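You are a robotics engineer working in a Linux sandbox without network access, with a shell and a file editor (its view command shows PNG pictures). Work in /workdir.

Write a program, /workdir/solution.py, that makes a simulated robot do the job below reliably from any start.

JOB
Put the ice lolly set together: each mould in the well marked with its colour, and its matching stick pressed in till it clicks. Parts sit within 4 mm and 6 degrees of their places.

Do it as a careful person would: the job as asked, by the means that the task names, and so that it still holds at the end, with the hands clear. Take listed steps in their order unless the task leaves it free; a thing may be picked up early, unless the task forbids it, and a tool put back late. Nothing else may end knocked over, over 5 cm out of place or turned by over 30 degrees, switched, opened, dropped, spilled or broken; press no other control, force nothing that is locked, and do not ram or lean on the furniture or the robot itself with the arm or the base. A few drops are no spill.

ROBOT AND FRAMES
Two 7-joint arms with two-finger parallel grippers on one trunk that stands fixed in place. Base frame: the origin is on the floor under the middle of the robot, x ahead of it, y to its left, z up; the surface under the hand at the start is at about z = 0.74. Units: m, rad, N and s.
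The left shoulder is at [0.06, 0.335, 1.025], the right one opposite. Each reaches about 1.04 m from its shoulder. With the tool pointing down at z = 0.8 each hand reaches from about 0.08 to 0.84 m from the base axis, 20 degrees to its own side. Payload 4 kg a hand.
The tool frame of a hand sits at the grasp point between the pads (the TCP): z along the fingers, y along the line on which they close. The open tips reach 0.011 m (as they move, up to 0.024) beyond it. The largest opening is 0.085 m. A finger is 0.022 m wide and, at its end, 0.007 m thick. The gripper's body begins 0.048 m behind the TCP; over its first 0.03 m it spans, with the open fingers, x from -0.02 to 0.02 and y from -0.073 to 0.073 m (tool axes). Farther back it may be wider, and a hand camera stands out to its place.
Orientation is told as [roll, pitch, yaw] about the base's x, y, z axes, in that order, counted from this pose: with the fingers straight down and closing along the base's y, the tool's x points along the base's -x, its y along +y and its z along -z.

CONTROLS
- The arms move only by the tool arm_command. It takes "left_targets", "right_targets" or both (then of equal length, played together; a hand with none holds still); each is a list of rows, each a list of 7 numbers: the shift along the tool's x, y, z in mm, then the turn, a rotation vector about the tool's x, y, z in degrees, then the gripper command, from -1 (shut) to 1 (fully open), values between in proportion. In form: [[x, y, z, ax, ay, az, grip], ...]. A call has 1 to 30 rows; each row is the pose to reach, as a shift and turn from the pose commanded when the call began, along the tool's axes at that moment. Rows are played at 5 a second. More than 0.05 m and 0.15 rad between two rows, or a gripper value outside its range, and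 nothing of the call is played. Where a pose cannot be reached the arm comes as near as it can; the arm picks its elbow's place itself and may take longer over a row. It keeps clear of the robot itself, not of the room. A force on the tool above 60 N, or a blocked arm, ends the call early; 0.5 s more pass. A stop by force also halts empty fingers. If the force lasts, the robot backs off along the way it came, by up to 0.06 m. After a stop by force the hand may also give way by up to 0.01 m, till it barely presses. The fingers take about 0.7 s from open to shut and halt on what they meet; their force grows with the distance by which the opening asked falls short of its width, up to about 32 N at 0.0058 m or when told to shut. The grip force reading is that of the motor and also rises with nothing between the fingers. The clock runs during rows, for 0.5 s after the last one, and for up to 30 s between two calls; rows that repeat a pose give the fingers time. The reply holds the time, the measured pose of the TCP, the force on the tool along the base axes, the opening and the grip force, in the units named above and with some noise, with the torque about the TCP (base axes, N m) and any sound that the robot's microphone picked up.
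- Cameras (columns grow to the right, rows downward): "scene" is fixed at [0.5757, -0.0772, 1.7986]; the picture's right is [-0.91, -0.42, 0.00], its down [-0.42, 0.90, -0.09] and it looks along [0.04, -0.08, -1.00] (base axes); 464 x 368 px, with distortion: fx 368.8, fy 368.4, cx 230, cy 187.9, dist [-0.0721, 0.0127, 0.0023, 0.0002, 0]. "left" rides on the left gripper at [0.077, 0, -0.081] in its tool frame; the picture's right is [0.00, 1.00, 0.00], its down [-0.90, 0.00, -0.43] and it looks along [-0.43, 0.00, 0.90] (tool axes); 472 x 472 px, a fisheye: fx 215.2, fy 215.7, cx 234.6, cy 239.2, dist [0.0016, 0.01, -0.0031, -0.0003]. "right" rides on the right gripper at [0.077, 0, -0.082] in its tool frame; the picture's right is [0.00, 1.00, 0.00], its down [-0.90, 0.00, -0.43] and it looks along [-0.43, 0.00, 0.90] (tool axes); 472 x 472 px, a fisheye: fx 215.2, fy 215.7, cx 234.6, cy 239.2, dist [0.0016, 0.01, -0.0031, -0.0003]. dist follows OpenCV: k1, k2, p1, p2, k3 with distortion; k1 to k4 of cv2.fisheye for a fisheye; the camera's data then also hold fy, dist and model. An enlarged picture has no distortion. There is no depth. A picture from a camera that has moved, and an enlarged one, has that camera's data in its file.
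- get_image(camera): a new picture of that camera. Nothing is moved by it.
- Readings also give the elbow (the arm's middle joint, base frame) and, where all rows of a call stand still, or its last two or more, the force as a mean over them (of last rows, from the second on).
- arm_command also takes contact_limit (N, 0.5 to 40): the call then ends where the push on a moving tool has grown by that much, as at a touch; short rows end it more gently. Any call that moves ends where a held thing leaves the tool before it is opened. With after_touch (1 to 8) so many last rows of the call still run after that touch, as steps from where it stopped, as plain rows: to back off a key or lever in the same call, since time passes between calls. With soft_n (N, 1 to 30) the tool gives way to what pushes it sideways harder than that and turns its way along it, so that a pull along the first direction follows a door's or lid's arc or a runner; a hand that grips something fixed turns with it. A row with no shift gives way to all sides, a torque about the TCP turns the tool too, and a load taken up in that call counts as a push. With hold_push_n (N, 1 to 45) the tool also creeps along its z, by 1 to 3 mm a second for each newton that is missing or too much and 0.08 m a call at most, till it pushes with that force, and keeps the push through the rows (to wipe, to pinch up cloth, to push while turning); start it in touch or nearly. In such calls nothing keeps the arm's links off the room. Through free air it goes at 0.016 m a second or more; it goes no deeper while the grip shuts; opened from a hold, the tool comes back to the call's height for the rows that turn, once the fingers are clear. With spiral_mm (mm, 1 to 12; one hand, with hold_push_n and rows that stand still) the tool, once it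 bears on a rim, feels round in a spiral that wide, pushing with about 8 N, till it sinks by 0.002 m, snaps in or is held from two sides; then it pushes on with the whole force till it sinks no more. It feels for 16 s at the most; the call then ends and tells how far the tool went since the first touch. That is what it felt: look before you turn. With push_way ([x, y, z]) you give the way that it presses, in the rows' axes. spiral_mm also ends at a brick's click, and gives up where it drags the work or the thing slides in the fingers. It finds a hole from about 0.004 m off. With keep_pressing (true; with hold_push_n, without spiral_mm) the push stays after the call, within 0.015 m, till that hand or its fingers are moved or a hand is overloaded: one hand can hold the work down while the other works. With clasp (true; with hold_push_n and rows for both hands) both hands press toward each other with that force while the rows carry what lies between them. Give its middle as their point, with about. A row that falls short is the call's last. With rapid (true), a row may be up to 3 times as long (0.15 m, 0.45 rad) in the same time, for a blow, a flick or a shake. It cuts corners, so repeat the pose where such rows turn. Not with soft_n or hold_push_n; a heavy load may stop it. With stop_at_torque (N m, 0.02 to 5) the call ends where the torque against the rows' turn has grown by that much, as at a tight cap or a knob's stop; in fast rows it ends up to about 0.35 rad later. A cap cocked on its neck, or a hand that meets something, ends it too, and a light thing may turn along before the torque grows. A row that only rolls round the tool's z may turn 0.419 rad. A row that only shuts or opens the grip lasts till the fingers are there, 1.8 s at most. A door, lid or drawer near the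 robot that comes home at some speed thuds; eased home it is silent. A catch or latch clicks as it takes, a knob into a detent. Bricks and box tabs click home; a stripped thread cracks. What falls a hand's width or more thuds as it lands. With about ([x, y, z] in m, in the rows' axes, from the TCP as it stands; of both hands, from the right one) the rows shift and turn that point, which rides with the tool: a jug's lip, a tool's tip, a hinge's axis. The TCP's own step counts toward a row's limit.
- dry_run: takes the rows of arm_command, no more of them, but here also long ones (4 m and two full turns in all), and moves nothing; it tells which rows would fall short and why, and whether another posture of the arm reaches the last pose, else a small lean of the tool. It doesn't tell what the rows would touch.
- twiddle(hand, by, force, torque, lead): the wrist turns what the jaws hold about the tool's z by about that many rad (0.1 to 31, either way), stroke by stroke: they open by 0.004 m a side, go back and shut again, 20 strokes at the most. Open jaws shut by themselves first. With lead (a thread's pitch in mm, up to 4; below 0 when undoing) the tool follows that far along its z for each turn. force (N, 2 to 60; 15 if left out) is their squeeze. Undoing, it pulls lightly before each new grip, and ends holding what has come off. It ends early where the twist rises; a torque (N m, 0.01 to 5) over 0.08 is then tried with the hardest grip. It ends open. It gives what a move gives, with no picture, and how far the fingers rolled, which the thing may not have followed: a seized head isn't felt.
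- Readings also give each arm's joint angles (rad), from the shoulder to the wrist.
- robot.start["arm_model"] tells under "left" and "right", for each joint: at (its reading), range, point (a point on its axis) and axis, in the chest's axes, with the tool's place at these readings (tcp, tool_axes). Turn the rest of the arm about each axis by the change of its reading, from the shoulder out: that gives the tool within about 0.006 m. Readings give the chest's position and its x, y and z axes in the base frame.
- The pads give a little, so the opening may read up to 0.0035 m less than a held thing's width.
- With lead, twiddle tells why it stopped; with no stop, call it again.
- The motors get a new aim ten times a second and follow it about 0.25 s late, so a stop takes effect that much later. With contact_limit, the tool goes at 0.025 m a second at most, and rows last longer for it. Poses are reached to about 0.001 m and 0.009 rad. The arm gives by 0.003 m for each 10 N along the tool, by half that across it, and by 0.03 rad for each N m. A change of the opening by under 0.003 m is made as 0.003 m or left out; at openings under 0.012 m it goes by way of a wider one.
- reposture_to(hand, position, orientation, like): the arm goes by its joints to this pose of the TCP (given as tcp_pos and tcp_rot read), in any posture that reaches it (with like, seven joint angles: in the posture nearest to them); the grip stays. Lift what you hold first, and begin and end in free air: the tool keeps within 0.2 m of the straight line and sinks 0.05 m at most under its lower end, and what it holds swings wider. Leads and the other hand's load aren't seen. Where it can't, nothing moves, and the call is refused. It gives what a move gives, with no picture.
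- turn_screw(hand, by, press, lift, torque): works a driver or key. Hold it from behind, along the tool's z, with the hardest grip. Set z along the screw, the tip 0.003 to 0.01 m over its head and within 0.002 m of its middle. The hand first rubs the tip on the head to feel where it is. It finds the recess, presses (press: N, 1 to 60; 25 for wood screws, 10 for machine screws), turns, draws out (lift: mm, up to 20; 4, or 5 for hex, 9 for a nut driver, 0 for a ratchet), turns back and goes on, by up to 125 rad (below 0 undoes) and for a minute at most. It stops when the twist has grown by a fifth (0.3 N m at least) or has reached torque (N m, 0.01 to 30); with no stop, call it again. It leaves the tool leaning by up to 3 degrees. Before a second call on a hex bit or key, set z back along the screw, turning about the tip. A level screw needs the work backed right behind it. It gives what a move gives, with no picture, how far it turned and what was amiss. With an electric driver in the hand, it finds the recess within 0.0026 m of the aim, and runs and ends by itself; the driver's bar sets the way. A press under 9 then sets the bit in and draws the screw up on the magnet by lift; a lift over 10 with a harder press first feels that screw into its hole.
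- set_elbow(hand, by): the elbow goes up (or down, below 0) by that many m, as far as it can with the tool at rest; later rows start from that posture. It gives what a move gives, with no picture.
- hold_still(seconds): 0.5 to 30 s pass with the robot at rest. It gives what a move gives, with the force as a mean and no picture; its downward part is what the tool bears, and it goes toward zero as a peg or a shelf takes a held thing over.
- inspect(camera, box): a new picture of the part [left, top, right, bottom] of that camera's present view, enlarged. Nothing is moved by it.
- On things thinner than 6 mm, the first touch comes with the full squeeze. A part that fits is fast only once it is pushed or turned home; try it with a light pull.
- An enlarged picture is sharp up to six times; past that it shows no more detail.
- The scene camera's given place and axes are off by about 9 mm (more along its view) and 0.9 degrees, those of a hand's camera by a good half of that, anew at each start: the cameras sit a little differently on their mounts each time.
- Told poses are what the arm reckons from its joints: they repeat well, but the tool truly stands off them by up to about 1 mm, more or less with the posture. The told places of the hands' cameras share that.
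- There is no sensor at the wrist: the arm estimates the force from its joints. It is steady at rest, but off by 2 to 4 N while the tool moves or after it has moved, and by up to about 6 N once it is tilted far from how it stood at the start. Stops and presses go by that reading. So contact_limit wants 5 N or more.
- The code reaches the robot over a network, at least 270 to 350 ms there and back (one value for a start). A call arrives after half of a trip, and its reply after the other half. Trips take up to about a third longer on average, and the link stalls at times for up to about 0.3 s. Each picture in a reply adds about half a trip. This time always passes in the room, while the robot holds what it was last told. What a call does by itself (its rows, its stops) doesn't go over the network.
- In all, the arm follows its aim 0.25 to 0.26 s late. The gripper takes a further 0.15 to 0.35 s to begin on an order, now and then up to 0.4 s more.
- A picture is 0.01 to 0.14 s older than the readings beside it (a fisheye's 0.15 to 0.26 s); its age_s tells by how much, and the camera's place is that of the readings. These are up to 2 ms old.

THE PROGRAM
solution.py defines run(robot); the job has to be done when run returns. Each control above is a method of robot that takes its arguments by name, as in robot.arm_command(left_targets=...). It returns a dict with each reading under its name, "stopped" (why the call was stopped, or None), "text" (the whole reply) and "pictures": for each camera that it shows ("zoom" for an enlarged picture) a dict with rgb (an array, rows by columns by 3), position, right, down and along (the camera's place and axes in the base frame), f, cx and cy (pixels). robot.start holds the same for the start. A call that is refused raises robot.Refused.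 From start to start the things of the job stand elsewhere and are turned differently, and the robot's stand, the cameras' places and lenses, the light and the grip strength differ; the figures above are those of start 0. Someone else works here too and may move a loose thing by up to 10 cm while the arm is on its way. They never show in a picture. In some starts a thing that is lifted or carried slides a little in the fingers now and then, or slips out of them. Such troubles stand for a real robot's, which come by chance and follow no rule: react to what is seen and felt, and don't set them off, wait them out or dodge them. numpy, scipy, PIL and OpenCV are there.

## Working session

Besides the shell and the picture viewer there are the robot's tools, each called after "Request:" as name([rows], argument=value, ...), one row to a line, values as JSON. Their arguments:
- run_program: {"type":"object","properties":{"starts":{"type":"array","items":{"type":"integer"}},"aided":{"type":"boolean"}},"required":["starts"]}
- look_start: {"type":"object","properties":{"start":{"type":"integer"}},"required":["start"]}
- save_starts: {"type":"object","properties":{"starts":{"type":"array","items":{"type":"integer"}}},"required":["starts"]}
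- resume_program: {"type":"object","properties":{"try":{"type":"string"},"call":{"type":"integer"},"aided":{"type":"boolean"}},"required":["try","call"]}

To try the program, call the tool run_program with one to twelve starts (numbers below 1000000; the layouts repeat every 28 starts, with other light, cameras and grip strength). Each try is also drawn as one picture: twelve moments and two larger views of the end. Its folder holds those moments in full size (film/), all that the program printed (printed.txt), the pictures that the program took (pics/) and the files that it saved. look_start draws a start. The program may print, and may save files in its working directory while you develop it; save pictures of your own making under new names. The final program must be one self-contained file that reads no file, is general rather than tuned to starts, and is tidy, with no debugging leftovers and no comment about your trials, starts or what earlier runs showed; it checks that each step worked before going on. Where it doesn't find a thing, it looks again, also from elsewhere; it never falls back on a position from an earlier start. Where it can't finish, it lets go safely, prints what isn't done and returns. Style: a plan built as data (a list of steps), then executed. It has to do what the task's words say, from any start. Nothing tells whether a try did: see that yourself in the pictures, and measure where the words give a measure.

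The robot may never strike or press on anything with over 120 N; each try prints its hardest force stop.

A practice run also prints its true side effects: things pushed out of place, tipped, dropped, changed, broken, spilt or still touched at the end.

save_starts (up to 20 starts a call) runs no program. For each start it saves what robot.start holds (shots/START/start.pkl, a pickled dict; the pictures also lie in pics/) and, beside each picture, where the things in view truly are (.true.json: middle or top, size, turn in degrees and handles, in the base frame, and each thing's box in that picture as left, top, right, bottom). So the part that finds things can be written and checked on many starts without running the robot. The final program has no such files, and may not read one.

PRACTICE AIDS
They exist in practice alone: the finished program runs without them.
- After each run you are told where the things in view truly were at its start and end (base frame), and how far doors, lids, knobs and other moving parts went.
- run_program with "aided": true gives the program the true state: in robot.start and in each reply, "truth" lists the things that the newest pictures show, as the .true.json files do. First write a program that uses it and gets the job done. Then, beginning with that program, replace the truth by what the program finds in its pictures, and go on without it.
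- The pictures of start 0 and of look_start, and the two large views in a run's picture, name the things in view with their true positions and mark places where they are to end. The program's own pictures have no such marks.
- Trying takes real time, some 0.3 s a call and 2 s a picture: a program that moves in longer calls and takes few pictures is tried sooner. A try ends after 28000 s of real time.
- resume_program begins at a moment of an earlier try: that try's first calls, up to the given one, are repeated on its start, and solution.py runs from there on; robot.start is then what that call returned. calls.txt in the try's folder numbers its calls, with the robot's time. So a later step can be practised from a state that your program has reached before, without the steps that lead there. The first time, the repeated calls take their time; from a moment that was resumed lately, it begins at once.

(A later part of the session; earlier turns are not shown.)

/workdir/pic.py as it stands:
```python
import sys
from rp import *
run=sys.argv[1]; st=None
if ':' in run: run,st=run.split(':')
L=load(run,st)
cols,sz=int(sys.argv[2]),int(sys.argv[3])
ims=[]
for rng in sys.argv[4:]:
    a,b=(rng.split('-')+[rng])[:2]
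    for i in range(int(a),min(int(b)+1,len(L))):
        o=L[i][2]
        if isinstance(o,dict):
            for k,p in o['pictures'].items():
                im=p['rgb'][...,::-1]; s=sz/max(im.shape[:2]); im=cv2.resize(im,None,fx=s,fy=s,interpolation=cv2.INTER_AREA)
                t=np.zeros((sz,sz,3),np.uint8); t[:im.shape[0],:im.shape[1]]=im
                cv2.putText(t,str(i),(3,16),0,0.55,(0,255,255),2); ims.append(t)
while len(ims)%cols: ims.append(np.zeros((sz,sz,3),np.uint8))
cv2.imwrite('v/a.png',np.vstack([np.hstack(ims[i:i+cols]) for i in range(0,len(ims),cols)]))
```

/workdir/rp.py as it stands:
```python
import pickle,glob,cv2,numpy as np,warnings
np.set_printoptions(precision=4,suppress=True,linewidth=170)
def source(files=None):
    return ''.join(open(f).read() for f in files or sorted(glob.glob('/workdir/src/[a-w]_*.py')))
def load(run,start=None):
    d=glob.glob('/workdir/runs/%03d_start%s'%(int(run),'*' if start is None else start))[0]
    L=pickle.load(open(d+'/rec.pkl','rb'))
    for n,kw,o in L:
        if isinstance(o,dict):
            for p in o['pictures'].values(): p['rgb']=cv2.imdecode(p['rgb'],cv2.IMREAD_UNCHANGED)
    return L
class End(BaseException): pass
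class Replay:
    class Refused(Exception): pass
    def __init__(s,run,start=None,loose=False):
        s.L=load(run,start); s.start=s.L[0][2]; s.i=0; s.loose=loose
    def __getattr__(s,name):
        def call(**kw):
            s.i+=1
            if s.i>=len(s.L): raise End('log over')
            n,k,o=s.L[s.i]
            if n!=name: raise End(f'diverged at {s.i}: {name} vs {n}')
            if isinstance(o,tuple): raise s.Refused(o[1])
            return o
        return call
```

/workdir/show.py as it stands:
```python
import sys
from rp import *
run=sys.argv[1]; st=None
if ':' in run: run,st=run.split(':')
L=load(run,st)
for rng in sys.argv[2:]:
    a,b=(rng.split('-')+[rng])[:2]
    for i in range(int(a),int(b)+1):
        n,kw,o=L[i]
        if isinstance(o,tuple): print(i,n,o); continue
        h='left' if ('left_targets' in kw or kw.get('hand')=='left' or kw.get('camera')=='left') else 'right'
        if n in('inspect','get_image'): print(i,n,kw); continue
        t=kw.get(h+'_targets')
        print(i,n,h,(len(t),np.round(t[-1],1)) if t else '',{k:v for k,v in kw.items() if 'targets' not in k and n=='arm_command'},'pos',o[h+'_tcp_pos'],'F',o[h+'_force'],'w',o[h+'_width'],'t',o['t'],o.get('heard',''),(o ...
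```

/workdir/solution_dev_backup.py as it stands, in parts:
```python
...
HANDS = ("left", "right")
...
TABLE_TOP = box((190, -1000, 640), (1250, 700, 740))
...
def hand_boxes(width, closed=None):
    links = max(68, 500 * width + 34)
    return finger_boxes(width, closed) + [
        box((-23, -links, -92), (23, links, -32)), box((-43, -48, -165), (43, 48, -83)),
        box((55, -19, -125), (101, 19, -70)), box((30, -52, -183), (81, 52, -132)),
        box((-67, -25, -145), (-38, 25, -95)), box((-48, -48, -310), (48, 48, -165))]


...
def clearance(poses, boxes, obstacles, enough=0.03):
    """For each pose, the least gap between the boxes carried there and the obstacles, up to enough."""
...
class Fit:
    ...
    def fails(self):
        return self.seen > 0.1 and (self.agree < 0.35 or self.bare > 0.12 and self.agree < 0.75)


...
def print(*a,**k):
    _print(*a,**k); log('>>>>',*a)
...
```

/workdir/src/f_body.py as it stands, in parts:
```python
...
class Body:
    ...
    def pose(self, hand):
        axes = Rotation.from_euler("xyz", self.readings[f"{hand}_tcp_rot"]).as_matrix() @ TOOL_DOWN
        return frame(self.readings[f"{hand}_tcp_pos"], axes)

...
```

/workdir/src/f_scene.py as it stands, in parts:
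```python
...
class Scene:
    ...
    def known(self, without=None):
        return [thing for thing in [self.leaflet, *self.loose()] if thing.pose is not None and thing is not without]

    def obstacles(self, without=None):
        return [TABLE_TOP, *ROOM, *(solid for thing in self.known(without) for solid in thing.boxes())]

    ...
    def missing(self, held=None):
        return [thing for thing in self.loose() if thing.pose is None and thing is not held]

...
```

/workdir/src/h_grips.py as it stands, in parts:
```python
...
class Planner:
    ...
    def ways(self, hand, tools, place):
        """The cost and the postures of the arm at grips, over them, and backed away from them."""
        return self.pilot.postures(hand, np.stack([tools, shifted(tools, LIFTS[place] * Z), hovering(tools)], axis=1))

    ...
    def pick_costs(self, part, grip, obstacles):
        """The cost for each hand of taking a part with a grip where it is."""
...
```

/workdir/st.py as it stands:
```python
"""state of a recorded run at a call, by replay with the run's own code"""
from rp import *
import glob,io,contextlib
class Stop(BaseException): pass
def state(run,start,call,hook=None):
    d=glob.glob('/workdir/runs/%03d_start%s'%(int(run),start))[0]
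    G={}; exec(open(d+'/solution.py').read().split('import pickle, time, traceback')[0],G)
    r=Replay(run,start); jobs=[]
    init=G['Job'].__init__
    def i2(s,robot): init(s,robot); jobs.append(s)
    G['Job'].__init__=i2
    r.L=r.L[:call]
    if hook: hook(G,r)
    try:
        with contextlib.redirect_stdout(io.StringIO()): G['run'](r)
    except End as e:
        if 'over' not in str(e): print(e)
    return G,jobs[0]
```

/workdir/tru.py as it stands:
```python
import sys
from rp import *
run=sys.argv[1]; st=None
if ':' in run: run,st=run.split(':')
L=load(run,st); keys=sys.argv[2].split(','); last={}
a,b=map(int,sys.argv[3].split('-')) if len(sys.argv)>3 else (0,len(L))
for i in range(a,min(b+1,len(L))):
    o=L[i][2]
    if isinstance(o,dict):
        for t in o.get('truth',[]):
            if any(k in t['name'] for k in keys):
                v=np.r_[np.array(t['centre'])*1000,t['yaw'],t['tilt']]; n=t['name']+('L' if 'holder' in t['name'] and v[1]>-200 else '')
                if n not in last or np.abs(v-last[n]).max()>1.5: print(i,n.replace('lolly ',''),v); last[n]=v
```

```bash
cd /workdir && python3 show.py 16:8 569-583 | cut -c1-300; python3 - <<'EOF'
from rp import *
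L=load(16,8)
for i in (577,578): print(L[i][2]['text'][-900:])
EOF
```

```text
569 inspect {'camera': 'right', 'box': [171, 121, 293, 244]}
570 arm_command right (25, array([ -53.3, -291. ,   -3. ,   39.5,  -25.1,  109.6,   -0.1])) {} pos [0.5003, -0.3831, 0.9844] F [1.4, -1.2, 0.8] w 0.0387 t 1254.6  
571 arm_command right (25, array([-191.9,   15.5,   30.7,    4.7,  -36.7,  113. ,   -0.1])) {} pos [0.3922, -0.5434, 1.0085] F [1.4, -2.9, -1.9] w 0.0387 t 1260.4  
572 arm_command right (25, array([ 67.5,  87.4, -19.4, -11.2, -28.4, 114.7,  -0.1])) {} pos [0.3326, -0.6145, 1.0715] F [0.7, -1.6, -0.1] w 0.0387 t 1266.2  
573 arm_command right (3, array([ 1.2, -6.2, -8.3, -1.5, -1.7,  8.3, -0.1])) {} pos [0.3299, -0.6199, 1.0799] F [2.0, -2.4, -0.1] w 0.0387 t 1267.7  
574 reposture_to right  {} pos [0.3301, -0.6198, 1.0799] F [0.1, -2.2, 1.3] w 0.0387 t 1269.2  
575 reposture_to right  {} pos [0.3302, -0.6199, 1.0799] F [0.0, -1.7, 0.9] w 0.0387 t 1271.0  
576 arm_command right (3, array([ 0.2, -0.2, -0.1, -0. ,  0. , -0.1, -0.1])) {} pos [0.3302, -0.6198, 1.0799] F [0.1, -1.7, 0.9] w 0.0387 t 1272.4  
577 arm_command left (25, array([-105. , -582.6,   67.9,  -17.8,    9.2,  114.8,   -0.1])) {} pos [0.6052, 0.095, 1.0231] F [-1.5, -0.7, -1.2] w 0.0387 t 1278.5  
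578 arm_command left (18, array([-437.2, -250.8,  -97.5,  -21.3,    8.6,   60.7,   -0.1])) {} pos [0.3253, -0.2882, 0.949] F [0.1, -0.7, -0.9] w 0.0387 t 1282.5  
579 reposture_to ('refused', 'it found no way there; nothing moved')
580 reposture_to ('refused', 'it found no way there; nothing moved')
581 reposture_to ('refused', 'it found no way there; nothing moved')
582 reposture_to ('refused', 'it found no way there; nothing moved')
583 arm_command left (25, array([ 175.6, -128.7,   68.7,  -20.2,  -14. ,  114.4,   -0.1])) {} pos [0.4539, -0.1017, 0.9833] F [0.1, -2.4, -0.6] w 0.0387 t 1289.7  
t: 1278.5
left_tcp_pos: [0.6052, 0.095, 1.0231]
left_tcp_rot: [0.12, 0.333, -1.693]
left_force: [-1.5, -0.7, -1.2]
left_torque: [0.16, -0.28, -0.03]
left_width: 0.0387
left_finger_force: 0.0
left_joint angles: [0.428, 0.768, -0.393, 0.899, 0.611, 1.606, -2.162]
left_elbow: [0.3268, 0.2151, 1.3289]
right_tcp_pos: [0.33, -0.62, 1.08]
right_tcp_rot: [0.0, -0.101, -0.3]
right_force: [0.1, -1.4, 0.8]
right_torque: [0.19, 0.04, 0.13]
right_width: 0.0387
right_finger_force: 0.1
right_joint angles: [-0.826, 0.141, 0.049, 1.6, -0.065, 1.316, -2.555]
right_elbow: [0.0961, -0.3769, 1.4411]
left joints allow a turn about the tool's z of: [5.411, -1.047]
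chest position: [-0.0, -0.0, 1.0248]
chest axes: [[1.0, 0.0, 0.0], [0.0, 1.0, 0.0], [0.0, 0.0, 1.0]]
t: 1282.5
left_tcp_pos: [0.3253, -0.2882, 0.949]
left_tcp_rot: [-0.018, 0.548, -2.787]
left_force: [0.1, -0.7, -0.9]
left_torque: [0.07, 0.1, 0.09]
left_width: 0.0387
left_finger_force: 0.1
left_joint angles: [1.319, 1.124, -0.405, 0.471, 0.89, 1.74, -1.81]
left_elbow: [0.16, -0.0351, 1.2089]
left hand out of reach, approached as far as the arm can: row 16 (row 16: the arm would meet the other arm; short by 0.008 m and 0.017 rad)
right_tcp_pos: [0.3299, -0.62, 1.08]
right_tcp_rot: [0.0, -0.101, -0.3]
right_force: [1.2, -1.5, 0.4]
right_torque: [0.2, 0.13, 0.1]
right_width: 0.0387
right_finger_force: 0.0
right_joint angles: [-0.826, 0.141, 0.049, 1.6, -0.065, 1.316, -2.555]
right_elbow: [0.0961, -0.3769, 1.4411]
left joints allow a turn about the tool's z of: [4.887, -1.222]
chest position: [-0.0, -0.0, 1.0248]
chest axes: [[1.0, -0.0001, 0.0], [0.0001, 1.0, 0.0], [0.0, 0.0, 1.0]]
```

```bash
cd /workdir && cat > rv.py <<'EOF'
"""rv.py RUN START CALL FROM: replay, printing what each refresh does"""
import os; os.environ['OPENBLAS_NUM_THREADS']='1'
from st import *
import sys
run,st,call,frm=sys.argv[1],sys.argv[2],int(sys.argv[3]),int(sys.argv[4]); OUT=[]; KEEP={}
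def hook(G,r):
    S=G['Scene']; rf=S.refresh; ft=S.fit
    def fit(s,t,views,*a,**k):
        f=ft(s,t,views,*a,**k)
        if r.i>=frm and KEEP.get('in') and (f.fails() or t.kind=='stand'): OUT.append('   fit %s n=%d seen %.2f agree %.2f bare %.2f d %s'%(t,len(views),f.seen,f.agree,f.bare,np.round(1000*(f.pose[:3,3]-t.pose[:3,3]),1)))
        return f
    def refresh(s,views,held=None):
        KEEP['in']=True; rf(s,views,held); KEEP['in']=False
        if r.i>=frm:
            OUT.append('%d refresh %d views; stand %s missing %s; seated %s'%(r.i,len(views),None if s.stand.pose is None else np.round(G['as_vector'](s.stand.pose),3)[[0,1,2,5]],[str(t) for t in s.missing(held)],''.join(t.colour[0].upper() if t.kind=='stick' else t.colour[0] for t in s.parts.values() if t.seated)))
            KEEP.setdefault('views',{})[r.i]=views
    S.refresh=refresh; S.fit=fit
if __name__=='__main__':
    G,job=state(run,st,call,hook); print('\n'.join(OUT))
EOF
python3 rv.py 16 6 850 290; python3 tru.py 16:6 "mould,stand" 290-850
```

```text
   fit stand n=10 seen 0.42 agree 0.76 bare 0.13 d [ 0.4 -0.3 -0.3]
346 refresh 10 views; stand [ 0.695 -0.128  0.74   1.521] missing []; seated pbgyor
   fit stand n=10 seen 0.42 agree 0.69 bare 0.15 d [ 0.1  0.3 -0.1]
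   fit stand n=10 seen 1.05 agree 0.10 bare 0.49 d [16.9  2.  -0. ]
522 refresh 10 views; stand None missing ['stand', 'purple mould', 'blue mould', 'green mould', 'yellow mould', 'orange mould', 'red mould', 'yellow stick', 'orange stick', 'red stick']; seated pbgyorYO
   fit stand n=10 seen 0.29 agree 0.04 bare 0.52 d [-4.2  0.2 -0. ]
584 refresh 10 views; stand None missing ['stand', 'purple mould', 'blue mould', 'green mould', 'yellow mould', 'orange mould', 'red mould', 'yellow stick', 'orange stick', 'red stick']; seated pbgyorYO
   fit stand n=10 seen 1.34 agree 0.48 bare 0.03 d [12.7  7.7  0.4]
   fit purple mould n=4 seen 0.27 agree 0.21 bare 0.23 d [4.  6.3 0.2]
   fit blue mould n=4 seen 0.27 agree 0.13 bare 0.31 d [ 0.2  4.6 -0.1]
   fit green mould n=4 seen 0.35 agree 0.04 bare 0.45 d [ 3.9  0.7 -0.1]
   fit yellow stick n=4 seen 0.24 agree 0.17 bare 0.12 d [1.6 6.8 0.1]
   fit orange stick n=4 seen 0.30 agree 0.09 bare 0.19 d [-0.9  1.4 -0.1]
648 refresh 10 views; stand [ 0.682 -0.136  0.74   1.524] missing []; seated yo
   fit stand n=3 seen 0.09 agree 0.15 bare 0.39 d [-4.5  6.8  0. ]
   fit stand n=3 seen 0.31 agree 0.96 bare 0.02 d [-0.  -0.5 -0. ]
659 refresh 3 views; stand [ 0.695 -0.127  0.74   1.517] missing []; seated pgyorYO
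   fit stand n=10 seen 0.40 agree 0.67 bare 0.15 d [ 1.  -0.3 -0.1]
   fit stand n=10 seen 0.56 agree 0.08 bare 0.61 d [ 3.4  3.1 -0.1]
721 refresh 10 views; stand None missing ['stand', 'purple mould', 'green mould', 'yellow mould', 'orange mould', 'red mould', 'yellow stick', 'orange stick']; seated pgyorYO
   fit stand n=10 seen 0.64 agree 0.07 bare 0.51 d [ 6.1  2.6 -0. ]
781 refresh 10 views; stand None missing ['stand', 'purple mould', 'green mould', 'yellow mould', 'orange mould', 'red mould', 'yellow stick', 'orange stick']; seated pgyorYO
   fit stand n=10 seen 1.15 agree 0.54 bare 0.02 d [12.6  7.7  0.3]
844 refresh 10 views; stand [ 0.695 -0.128  0.74   1.52 ] missing []; seated pgyorYO
290 stand [ 694. -128.  760.   87.    0.]
290 red mould [ 721. -204.  786.   87.    0.]
290 orange mould [ 725. -130.  786.   87.    0.]
290 yellow mould [729. -54. 786. -93.   0.]
290 green mould [ 655. -201.  786.  -93.    0.]
290 blue mould [ 659. -127.  786.   87.    0.]
290 purple mould [663. -51. 786. -93.   0.]
```

```bash
cd /workdir && cat src/e_pattern.py
```

```text
# ---------------------------------------------------------------- finding the stand and the leaflet

PLATE = np.array([mm(x, y, 40) for x in (-109, -37.5, 37.5, 109) for y in (-55, -30, 3, 36, 59)]
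                 + [mm(x, 59, 40) for x in (-75, 0, 75)])
PART_PAINTS = [PAINT[colour] for colour in COLOURS]


def pattern_poses(view, sites):
    """Level poses that lay two neighbouring sites on two colour patches of the view."""
    centres = [blob.mean(axis=0) for colour in COLOURS for blob in view.blobs(colour, 6)]
    poses = []
    for one, other in itertools.combinations(sites, 2) if centres else ():
        step = other - one
        if np.linalg.norm(step) > 0.105:
            continue
        first, second = view.at_height(centres, TABLE + one[2]), view.at_height(centres, TABLE + other[2])
        steps = second - first[:, None]
        for a, b in np.argwhere(np.abs(np.linalg.norm(steps, axis=2) / np.linalg.norm(step) - 1) < 0.09):
            axes = turn((np.arctan2(steps[a, b, 1], steps[a, b, 0]) - np.arctan2(step[1], step[0])) * Z)
            poses.append(frame((first[a] + second[b] - axes @ (one + other)) / 2, axes))
    return np.reshape(poses, (-1, 4, 4))


def pixels_of(view, poses, points):
    """Where points (any shape by 3) that ride on each of the poses appear in the view."""
    placed = np.reshape(points, (-1, 3)) @ poses[:, :3, :3].transpose(0, 2, 1) + poses[:, None, :3, 3]
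    return view.project(placed).reshape(len(poses), *np.shape(points)[:-1], 2)


def find_stand(views, known=None):
    """The stand's pose and the colour at each well, or None. Unless they are known, all six have to show."""
    best, found = 0, None
    for view in views:
        poses = pattern_poses(view, LABELS)
        paints = view.paint_at(pixels_of(view, poses, LABELS[:, None] + np.outer([-0.012, 0, 0.012], X)))
        paints = np.where((paints == paints[..., :1]).all(axis=2), paints[..., 0], UNSURE)
        if known is None:
            labels = sum((paints == paint).any(axis=1) for paint in PART_PAINTS)
        else:
            labels = (paints == [PAINT[colour] for colour in known]).sum(axis=1)
        plate = pixels_of(view, poses, PLATE)
        white = np.where(view.paint_at(plate) == GREY, view.value[view.index(plate)], 0)
        wells = view.value[view.index(pixels_of(view, poses, WELLS))]
        for i in np.flatnonzero(labels >= (6 if known is None else 3)):
            brightest = np.percentile(white[i], 80) + 1
            score = labels[i] + 4 * np.mean(white[i] > 0.88 * brightest) - np.mean(wells[i] > 0.92 * brightest)
            if score > best and np.mean(white[i] > 0.88 * brightest) > (0.8 if known is None else 0.4):
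                best = score
                found = poses[i], known or [COLOURS[PART_PAINTS.index(paint)] for paint in paints[i]]
    return found


def find_leaflet(views, colours):
    """The leaflet's pose, from its picture of the six wells, or None."""
    poses = np.concatenate([pattern_poses(view, PATCHES) for view in views])
    poses = poses[poses[:, 0, 1] > 0.8]
    spots = PATCHES[:, None] + np.outer([-0.011, 0, 0.011], X)
    wanted = np.array([PAINT[colour] for colour in colours])[:, None]
    shares = np.array([(view.paint_at(pixels_of(view, poses, spots)) == wanted).mean(axis=(1, 2)) for view in views])
    if len(poses) == 0 or shares.max() < 0.7:
        return None
    scores = (shares ** 2).sum(axis=0)
    mean = poses[scores > 0.75 * scores.max()].mean(axis=0)
    return level(*mean[:2, 3], heading(mean))


def quad_middles(corners):
    """The centres of area of four-sided figures (n by 4 by 2), and their areas."""
    following = np.roll(corners, -1, axis=1)
    cross = corners[..., 0] * following[..., 1] - corners[..., 1] * following[..., 0]
    total = cross.sum(axis=1)
    return np.sum((corners + following) * cross[..., None], axis=1) / (3 * total[:, None]), np.abs(total) / 2


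def whole_labels(view, stand, colours):
    """The labels that a view shows whole: their corners on the stand, and their middle pixels."""
    labels, middles = [], []
    for site, colour in zip(LABELS, colours):
        corners, place = view.project(carry(stand, LABEL + site)), carry(stand, site)
        area = quad_middles(corners[None])[1][0]
        for blob in view.blobs(colour) if area > 60 and view.inside(corners).all() else ():
            near = np.linalg.norm(view.at_height(blob.mean(axis=0), place[2]) - place) < 0.03
            convex = len(blob) > 0.97 * cv2.contourArea(cv2.convexHull(blob.astype(np.float32)))
            if near and convex and 0.78 < len(blob) / area < 1.45:
                labels.append(LABEL + site)
                middles.append(blob.mean(axis=0))
    return np.array(labels), np.array(middles)


def find_mount(views, stand, colours):
    """How a camera sits on its hand, from its views of the stand's labels, and the stand's pose with it.

    Returns None if the views are too few or don't agree."""
    sightings = [(view, *whole_labels(view, stand, colours)) for view in views]
    sightings = [sighting for sighting in sightings if len(sighting[1]) >= 3]
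    if len(sightings) < 3:
        return None
    spread = np.r_[[0.008] * 3, [0.015] * 3, 0.03, 0.03, 0.001, 0.001, 0.001, 0.1,
                   ([0.0002] * 3 + [0.0005] * 3) * len(sightings)]

    def misses(x):
        placed, result = stand @ nudge(x[6:12]), []
        for (view, labels, middles), sway in zip(sightings, x[12:].reshape(-1, 6)):
            corners = view.project(carry(placed, labels), view.told @ nudge(sway) @ nudge(x[:6]))
            result.append((quad_middles(corners)[0] - middles).ravel())
        return np.concatenate(result)

    x = np.zeros(len(spread))
    weights = np.ones_like(misses(x))
    for _ in range(4):
        x = least_squares(lambda x: np.r_[weights * misses(x * spread), x], x).x
        weights = 1 / np.hypot(0.2, 0.7 * misses(x * spread))
    x *= spread
    return (nudge(x[:6]), stand @ nudge(x[6:12])) if np.median(np.abs(misses(x))) < 0.6 else None
```

```bash
cd /workdir && cat > mv.py <<'EOF'
"""mv.py RUN..: things that moved while no hand was near them"""
import sys,pickle,glob,numpy as np
for r in sys.argv[1:]:
  for d in sorted(glob.glob('runs/%03d_start*'%int(r))):
    L=pickle.load(open(d+'/rec.pkl','rb')); last={}; tcp=[]
    for i,(n,kw,o) in enumerate(L):
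        if not isinstance(o,dict): tcp.append(tcp[-1]); continue
        tcp.append([o['left_tcp_pos'],o['right_tcp_pos']])
        for t in o.get('truth',[]):
            n=t['name']+('L' if 'holder' in t['name'] and t['centre'][1]>-0.2 else ''); v=np.array(t['centre'])
            if n in last:
                j,u,y=last[n]
                if np.linalg.norm(v-u)>0.006:
                    near=min(np.linalg.norm(np.array(tcp[j:i+1])-p,axis=2).min() for p in (u,v))
                    if near>0.075 or 'stand' in n or 'holder' in n: print(d[5:],j,i,n,u,v,y,t['yaw'],'near %.2f'%near,'t',o['t'])
            last[n]=(i,v,t['yaw'])
EOF
python3 mv.py 12 13 14 16
```

```text
Traceback (most recent call last):
  File "/workdir/mv.py", line 8, in <module>
    tcp.append([o['left_tcp_pos'],o['right_tcp_pos']])
                ~^^^^^^^^^^^^^^^^
KeyError: 'left_tcp_pos'
```

```bash
cd /workdir && sed -i "s/if not isinstance(o,dict): tcp.append(tcp\[-1\]); continue/if not isinstance(o,dict): tcp.append(tcp[-1]); continue/; s/tcp.append(\[o\['left_tcp_pos'\],o\['right_tcp_pos'\]\])/tcp.append([o['left_tcp_pos'],o['right_tcp_pos']] if 'left_tcp_pos' in o else tcp[-1])/" mv.py && python3 mv.py 12 13 14 16
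```

```text
012_start3 252 253 purple lolly mould [ 0.806 -0.318  0.903] [ 0.847 -0.313  0.962] -54.0 -100.0 near 0.10 t 580.6
012_start3 253 254 purple lolly mould [ 0.847 -0.313  0.962] [ 0.848 -0.312  0.922] -100.0 -99.0 near 0.09 t 582.2
012_start3 255 257 purple lolly mould [ 0.848 -0.312  0.922] [ 0.79  -0.216  0.924] -99.0 -39.0 near 0.10 t 587.0
012_start3 257 258 purple lolly mould [ 0.79  -0.216  0.924] [ 0.702 -0.217  0.929] -39.0 14.0 near 0.10 t 591.1
012_start3 260 263 purple lolly mould [ 0.702 -0.217  0.929] [ 0.78  -0.218  0.94 ] 14.0 -40.0 near 0.09 t 597.7
012_start3 263 264 purple lolly mould [ 0.78  -0.218  0.94 ] [ 0.828 -0.31   0.954] -40.0 -100.0 near 0.10 t 601.7
012_start3 264 266 purple lolly mould [ 0.828 -0.31   0.954] [ 0.786 -0.409  0.942] -100.0 177.0 near 0.10 t 606.1
012_start3 266 267 purple lolly mould [ 0.786 -0.409  0.942] [ 0.705 -0.417  0.929] 177.0 104.0 near 0.09 t 610.2
012_start3 269 270 purple lolly mould [ 0.706 -0.417  0.928] [ 0.259 -0.601  1.017] 104.0 50.0 near 0.10 t 615.8
012_start3 285 286 purple lolly mould [ 0.26  -0.601  1.014] [ 0.347 -0.2    0.978] 48.0 49.0 near 0.10 t 708.2
012_start3 288 289 purple lolly mould [ 0.346 -0.201  0.978] [ 0.347 -0.46   0.979] 50.0 50.0 near 0.10 t 713.1
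012_start3 291 292 purple lolly mould [ 0.347 -0.46   0.978] [ 0.348 -0.72   0.977] 50.0 49.0 near 0.10 t 730.8
012_start3 294 295 purple lolly mould [ 0.347 -0.721  0.978] [ 0.584 -0.725  0.961] 49.0 41.0 near 0.10 t 735.5
012_start3 297 298 purple lolly mould [ 0.584 -0.726  0.961] [ 0.584 -0.465  0.961] 41.0 41.0 near 0.10 t 740.6
012_start3 301 302 purple lolly mould [ 0.585 -0.466  1.001] [ 0.585 -0.206  0.96 ] 41.0 41.0 near 0.10 t 759.3
012_start3 304 306 purple lolly mould [ 0.585 -0.205  0.961] [ 0.602 -0.515  1.007] 41.0 -122.0 near 0.10 t 770.5
012_start3 306 307 purple lolly mould [ 0.602 -0.515  1.007] [ 0.261 -0.601  1.014] -122.0 47.0 near 0.10 t 778.4
012_start3 323 324 purple lolly mould [ 0.263 -0.601  1.011] [ 0.399 -0.1    0.975] 45.0 47.0 near 0.10 t 871.5
012_start3 326 327 purple lolly mould [ 0.398 -0.101  0.975] [ 0.398 -0.36   0.975] 47.0 47.0 near 0.10 t 876.5
012_start3 329 330 purple lolly mould [ 0.399 -0.36   0.975] [ 0.399 -0.62   0.974] 47.0 47.0 near 0.10 t 894.1
012_start3 332 333 purple lolly mould [ 0.399 -0.62   0.974] [ 0.637 -0.625  0.959] 47.0 39.0 near 0.10 t 898.9
012_start3 335 337 purple lolly mould [ 0.637 -0.627  0.959] [ 0.733 -0.565  0.916] 39.0 -139.0 near 0.10 t 909.6
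012_start3 337 338 purple lolly mould [ 0.733 -0.565  0.916] [ 0.637 -0.366  0.958] -139.0 39.0 near 0.10 t 918.2
012_start3 340 341 purple lolly mould [ 0.637 -0.366  0.958] [ 0.637 -0.106  0.958] 39.0 39.0 near 0.10 t 922.5
012_start3 343 344 purple lolly mould [ 0.637 -0.106  0.958] [ 0.324 -0.139  0.822] 39.0 67.0 near 0.10 t 929.0
012_start3 347 348 purple lolly mould [ 0.324 -0.139  0.822] [ 0.324 -0.139  0.801] 68.0 71.0 near 0.10 t 933.2
012_start3 348 349 purple lolly mould [ 0.324 -0.139  0.801] [ 0.324 -0.139  0.784] 71.0 71.0 near 0.10 t 935.1
012_start3 349 350 purple lolly mould [ 0.324 -0.139  0.784] [ 0.324 -0.139  0.776] 71.0 71.0 near 0.10 t 937.6
012_start3 350 351 purple lolly mould [ 0.324 -0.139  0.776] [ 0.306 -0.148  0.761] 71.0 65.0 near 0.10 t 939.0
012_start3 539 540 lolly stand [ 0.724 -0.343  0.76 ] [ 0.726 -0.357  0.76 ] -4.0 1.0 near 0.26 t 1485.0
012_start3 539 540 red lolly mould [ 0.648 -0.367  0.786] [ 0.652 -0.388  0.786] -4.0 1.0 near 0.23 t 1485.0
012_start3 539 540 orange lolly mould [ 0.722 -0.373  0.786] [ 0.727 -0.386  0.786] 176.0 -179.0 near 0.24 t 1485.0
012_start3 539 540 yellow lolly mould [ 0.797 -0.379  0.786] [ 0.801 -0.385  0.786] 175.0 -180.0 near 0.27 t 1485.0
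012_start3 539 540 green lolly mould [ 0.653 -0.301  0.786] [ 0.65  -0.324  0.787] -4.0 1.0 near 0.22 t 1485.0
012_start3 539 540 blue lolly mould [ 0.728 -0.307  0.786] [ 0.726 -0.32   0.786] 175.0 -179.0 near 0.24 t 1485.0
012_start3 539 540 blue lolly stick [ 0.728 -0.307  0.819] [ 0.727 -0.32   0.819] 175.0 -179.0 near 0.21 t 1485.0
014_start7 630 631 orange lolly stick [ 0.362 -0.052  0.779] [ 0.307 -0.091  0.76 ] 131.0 144.0 near 0.26 t 1484.3
016_start13 702 703 yellow lolly mould [ 0.412 -0.431  0.786] [ 0.412 -0.43   0.792] 70.0 70.0 near 0.08 t 1645.5
```

```bash
cd /workdir && cat > mv.py <<'EOF'
"""mv.py RUN..: things that moved while no hand gripped near them"""
import sys,pickle,glob,numpy as np
for r in sys.argv[1:]:
  for d in sorted(glob.glob('runs/%03d_start*'%int(r))):
    if '012_start3' in d: continue
    L=pickle.load(open(d+'/rec.pkl','rb')); last={}; tcp=[]; ff=[]
    for i,(n,kw,o) in enumerate(L):
        ok=isinstance(o,dict) and 'left_tcp_pos' in o
        tcp.append([o['left_tcp_pos'],o['right_tcp_pos']] if ok else tcp[-1]); ff.append([o['left_finger_force'],o['right_finger_force']] if ok else ff[-1])
        for t in o.get('truth',[]) if isinstance(o,dict) else ():
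            n=t['name']+('L' if 'holder' in t['name'] and t['centre'][1]>-0.2 else ''); v=np.array(t['centre'])
            if n in last:
                j,u,y=last[n]
                if np.linalg.norm(v-u)>0.005:
                    D=np.minimum(*(np.linalg.norm(np.array(tcp[j:i+1])-p,axis=2) for p in (u,v)))
                    if not ((D<0.085)&(np.array(ff[j:i+1])>5)).any() or 'stand' in n or 'holder' in n: print(d[5:],j,i,n,u,v,y,t['yaw'],'near %.2f'%D.min(),'t',o['t'])
            last[n]=(i,v,t['yaw'])
EOF
python3 mv.py 12 13 14 16 | cut -c1-150
```

```text
014_start1 633 634 red lolly stick [ 0.516 -0.077  0.825] [ 0.512 -0.077  0.82 ] 92.0 91.0 near 0.03 t 1396.3
014_start7 630 631 orange lolly stick [ 0.362 -0.052  0.779] [ 0.307 -0.091  0.76 ] 131.0 144.0 near 0.26 t 1484.3
```

```bash
cd /workdir; cat > d13.py <<'EOF'
import os; os.environ['OPENBLAS_NUM_THREADS']='1'
from st import *
G,job=state(16,13,1045)
pickle.dump(([(t.kind,t.colour,t.pose,t.seated) for t in job.scene.known()],job.scene.well_colours),open('v/s13.pkl','wb'))
globals().update({k:v for k,v in G.items() if k not in('run',)})
p=job.scene.parts['mould','purple']; print(p.pose.round(3), job.scene.leaflet.pose[:3,3])
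pl=job.planner; obs=job.scene.obstacles(without=p)
for g in pl.grips['mould']:
    a=p.pose@g.aim; b=hand_boxes(g.opening,g.width)
    t=clearance(a[None],b,[TABLE_TOP],0.01)[0]
    if a[2,2]<-0.1 and t>-0.01: print('%.0f/%.0f'%(g.width*1000,np.degrees(np.arccos(-g.grasp[2,2]))*np.sign(g.grasp[2,0]+1e-9)),'z',a[:3,2].round(2),'table %.3f obs %.3f'%(t,clearance(a[None],b,obs[1:])[0]),[pl.ways(h,a[None],'table')[0].round(1) for h in HANDS],pl.pick_costs(p,g,obs).round(1))
EOF
python3 d13.py; python3 tru.py 16:13 "purple lolly mould"; python3 show.py 16:13 625-629 700-710 | cut -c1-250
```

```text
[[-0.737 -0.009  0.676  0.779]
 [-0.676 -0.005 -0.737 -0.324]
 [ 0.01  -1.    -0.002  0.753]
 [ 0.     0.     0.     1.   ]] [ 0.8621 -0.0791  0.74  ]
50/-25 z [-0.62  0.67 -0.42] table 0.001 obs -0.071 [array([inf]), array([inf])] [inf inf]
50/-36 z [-0.55  0.59 -0.59] table 0.004 obs -0.055 [array([inf]), array([inf])] [inf inf]
50/-48 z [-0.46  0.49 -0.74] table 0.004 obs -0.031 [array([inf]), array([inf])] [inf inf]
50/-60 z [-0.35  0.36 -0.87] table 0.005 obs -0.033 [array([inf]), array([inf])] [inf inf]
48/-75 z [-0.18  0.19 -0.97] table 0.004 obs -0.025 [array([inf]), array([inf])] [inf inf]
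48/-90 z [-0.01 -0.01 -1.  ] table 0.007 obs -0.015 [array([inf]), array([1.6])] [inf inf]
48/-110 z [ 0.22 -0.26 -0.94] table 0.003 obs -0.014 [array([inf]), array([0.1])] [inf inf]
48/70 z [-0.24  0.25 -0.94] table 0.003 obs -0.029 [array([inf]), array([inf])] [inf inf]
48/90 z [-0.01 -0.01 -1.  ] table 0.007 obs -0.015 [array([inf]), array([1.9])] [inf inf]
48/110 z [ 0.22 -0.26 -0.94] table 0.003 obs -0.014 [array([inf]), array([0.4])] [inf inf]
44/-135 z [ 0.47 -0.52 -0.71] table 0.004 obs 0.028 [array([0.6]), array([0.1])] [0.6 0.1]
44/135 z [ 0.47 -0.52 -0.71] table 0.004 obs 0.028 [array([0.4]), array([0.4])] [0.4 0.4]
0 purple mould [ 661. -235.  782.  131.    0.]
114 purple mould [ 662. -235.  833.  131.    0.]
116 purple mould [ 751. -293.  754. -139.   87.]
117 purple mould [ 752. -292.  751. -139.   87.]
625 arm_command left (4, array([35.1, -0. , 24.5,  0. ,  0.2, -0.2, -1. ])) {'contact_limit': 7} pos [0.3924, -0.4238, 0.9418] F [0.2, -1.3, -0.6] w 0.0279 t 1421.0  
626 arm_command left (3, array([-3.8,  0.6, -2.2,  0.1,  0.2, -0.2, -1. ])) {} pos [0.3926, -0.4237, 0.9468] F [0.6, -2.1, -1.0] w 0.0279 t 1422.4  
627 arm_command left (3, array([-20.5,   0.5, -13.2,   0. ,  -0.3,  -0.1,  -1. ])) {} pos [0.3929, -0.4225, 0.9708] F [-0.1, -0.7, 0.5] w 0.0279 t 1423.8  
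628 arm_command left (11, array([-165.6,    6.4, -113.8,   -0. ,   -0.1,    0. ,   -1. ])) {} pos [0.3913, -0.4204, 1.0254] F [-0.8, -0.8, 0.4] w 0.0279 t 1425.9  
629 arm_command left (19, array([  68.3,  478. , -135.2,   -1.9,   54.6,   -3.2,   -1. ])) {} pos [0.4192, 0.0796, 1.0404] F [-0.2, 0.1, -0.3] w 0.0279 t 1430.5  
700 arm_command left (3, array([ 0.4,  0.4, -0.1, -0.1,  0.1,  0. , -1. ])) {} pos [0.3924, -0.4234, 0.9483] F [1.0, 0.3, 0.2] w 0.0279 t 1631.8  
701 arm_command left (4, array([32.6,  0.4, 27.3, -0.1,  0.2,  0. , -1. ])) {'contact_limit': 7} pos [0.3927, -0.4229, 0.9059] F [-0.7, -1.1, 0.0] w 0.0279 t 1634.7  
702 arm_command left (28, array([39.6, -0.1, 32.9, -0.1,  0.2,  0. , -1. ])) {'contact_limit': 14} pos [0.3926, -0.4244, 0.8666] F [-0.6, 1.0, 6.9] w 0.0279 t 1644.2  
703 arm_command left (2, array([-9.4, -1.1, -7.8,  0.1, -0.1,  0. , -1. ])) {} pos [0.3925, -0.4241, 0.872] F [0.6, -0.8, -0.9] w 0.0279 t 1645.5  
704 arm_command left (3, array([-1.3,  0. , -1.1,  0. ,  0. ,  0. , -1. ])) {} pos [0.3927, -0.4239, 0.8743] F [-0.2, -1.0, -0.6] w 0.0279 t 1646.9  
705 arm_command left (4, array([-1.9,  0.6,  3.1, -0. , -0.3, -0.3, -1. ])) {'contact_limit': 10} pos [0.3962, -0.4246, 0.8738] F [-1.6, -0.2, -1.6] w 0.0279 t 1648.5  
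706 arm_command left (12, array([15. ,  0.2, 12.3, -0.2,  0.2,  0. , -1. ])) {'contact_limit': 14} pos [0.3964, -0.426, 0.8636] F [-1.5, -0.4, 8.3] w 0.0279 t 1651.7 snap 
707 arm_command left (2, array([-7.5, -1.3, -5.4, -0.3, -0.2, -0.2, -1. ])) {} pos [0.3965, -0.426, 0.8637] F [-0.7, -1.8, -0.4] w 0.0279 t 1652.9  
708 arm_command left (1, array([ 0. ,  0. ,  0. ,  0. ,  0. ,  0. , -0.1])) {} pos [0.3964, -0.426, 0.8635] F [-0.3, -1.8, -0.6] w 0.0387 t 1654.3  
709 arm_command left (6, array([ -0. ,   0. , -45. ,   0. ,   0. ,   0. ,  -0.1])) {} pos [0.3928, -0.4257, 0.8664] F [-0.7, -1.1, 0.1] w 0.0387 t 1655.3  
710 arm_command left (7, array([-92.4,  -0.4, -76. ,   0. ,   0.1,   0.1,  -0.1])) {} pos [0.3929, -0.4253, 0.9854] F [0.8, 0.0, -0.6] w 0.0387 t 1657.6  
```

```bash
cd /workdir && python3 - <<'EOF'
from rp import *
L=load(16,13)
for i in (613,614,615,616,617,618,619,620,625,628,702,706,709):
    n,kw,o=L[i]
    if isinstance(o,dict): print(i,n,o['left_tcp_pos'],o['left_tcp_rot'],o['left_joint angles'],o['left_elbow'],[l for l in o['text'].split('\n') if 'reach' in l or 'stopped' in l])
    else: print(i,o)
EOF
grep "^\[6[012]" runs/016_start13/log.txt | cut -c1-140; python3 pic.py 16:13 3 470 1010-1044
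```

```text
613 arm_command [0.3934, -0.4231, 0.9417] [-0.002, -1.0, -0.362] [1.278, 1.136, -0.469, 0.829, 1.522, 1.157, 1.445] [0.1759, -0.0329, 1.205] ['left hand out of reach, approached as far as the arm can: row 1 (row 1: the arm would meet the other arm; short by 0.018 m and 0.0 rad)']
614 arm_command [0.3922, -0.4234, 0.9459] [0.017, -1.007, -0.368] [1.29, 1.14, -0.466, 0.808, 1.517, 1.176, 1.461] [0.172, -0.0348, 1.203] []
[603] in hand yellow stick seen 0.31 agree 0.90 bare 0.00 d [-0.1 -0.  -0.1] r [ 0. -0. -0.]
[604] measure stand seen 0.16 agree 1.00 bare 0.00 d [-0.4  0.1 -0.1] r [ 0. -0. -0.]
[605] measure yellow mould seen 0.13 agree 1.00 bare 0.00 d [ 0.2  0.3 -0.3] r [ 0.   0.  -0.2]
[609] in hand yellow stick seen 0.31 agree 0.90 bare 0.00 d [0.3 0.1 0.1] r [-0.  -0.1  0. ]
[610] measure stand seen 0.16 agree 1.00 bare 0.00 d [0.4 0.1 0. ] r [ 0. -0.  0.]
[611] measure yellow mould seen 0.13 agree 0.97 bare 0.00 d [ 0.2  0.1 -0.2] r [ 0.   0.  -0.2]
[615] in hand yellow stick seen 0.31 agree 0.92 bare 0.00 d [-0.  -0.1  0.2] r [-0.  0.  0.]
[616] measure stand seen 0.16 agree 1.00 bare 0.00 d [-0.1 -0.2  0. ] r [ 0. -0. -0.]
[617] measure yellow mould seen 0.13 agree 0.98 bare 0.00 d [ 0.2  0.2 -0.2] r [-0.   0.  -0.2]
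[621] in hand yellow stick seen 0.31 agree 0.92 bare 0.00 d [-0.1 -0.1 -0.3] r [-0.  0. -0.]
[622] measure stand seen 0.16 agree 1.00 bare 0.00 d [-0.  -0.2  0. ] r [ 0. -0.  0.]
[623] measure yellow mould seen 0.13 agree 0.98 bare 0.00 d [ 0.2  0.2 -0.2] r [-0.   0.  -0.3]
[628] >>>> seat stick yellow: the left hand fell short of its aimTraceback (most recent call last):
  File "<stdin>", line 5, in <module>
KeyError: 'left_tcp_pos'
```

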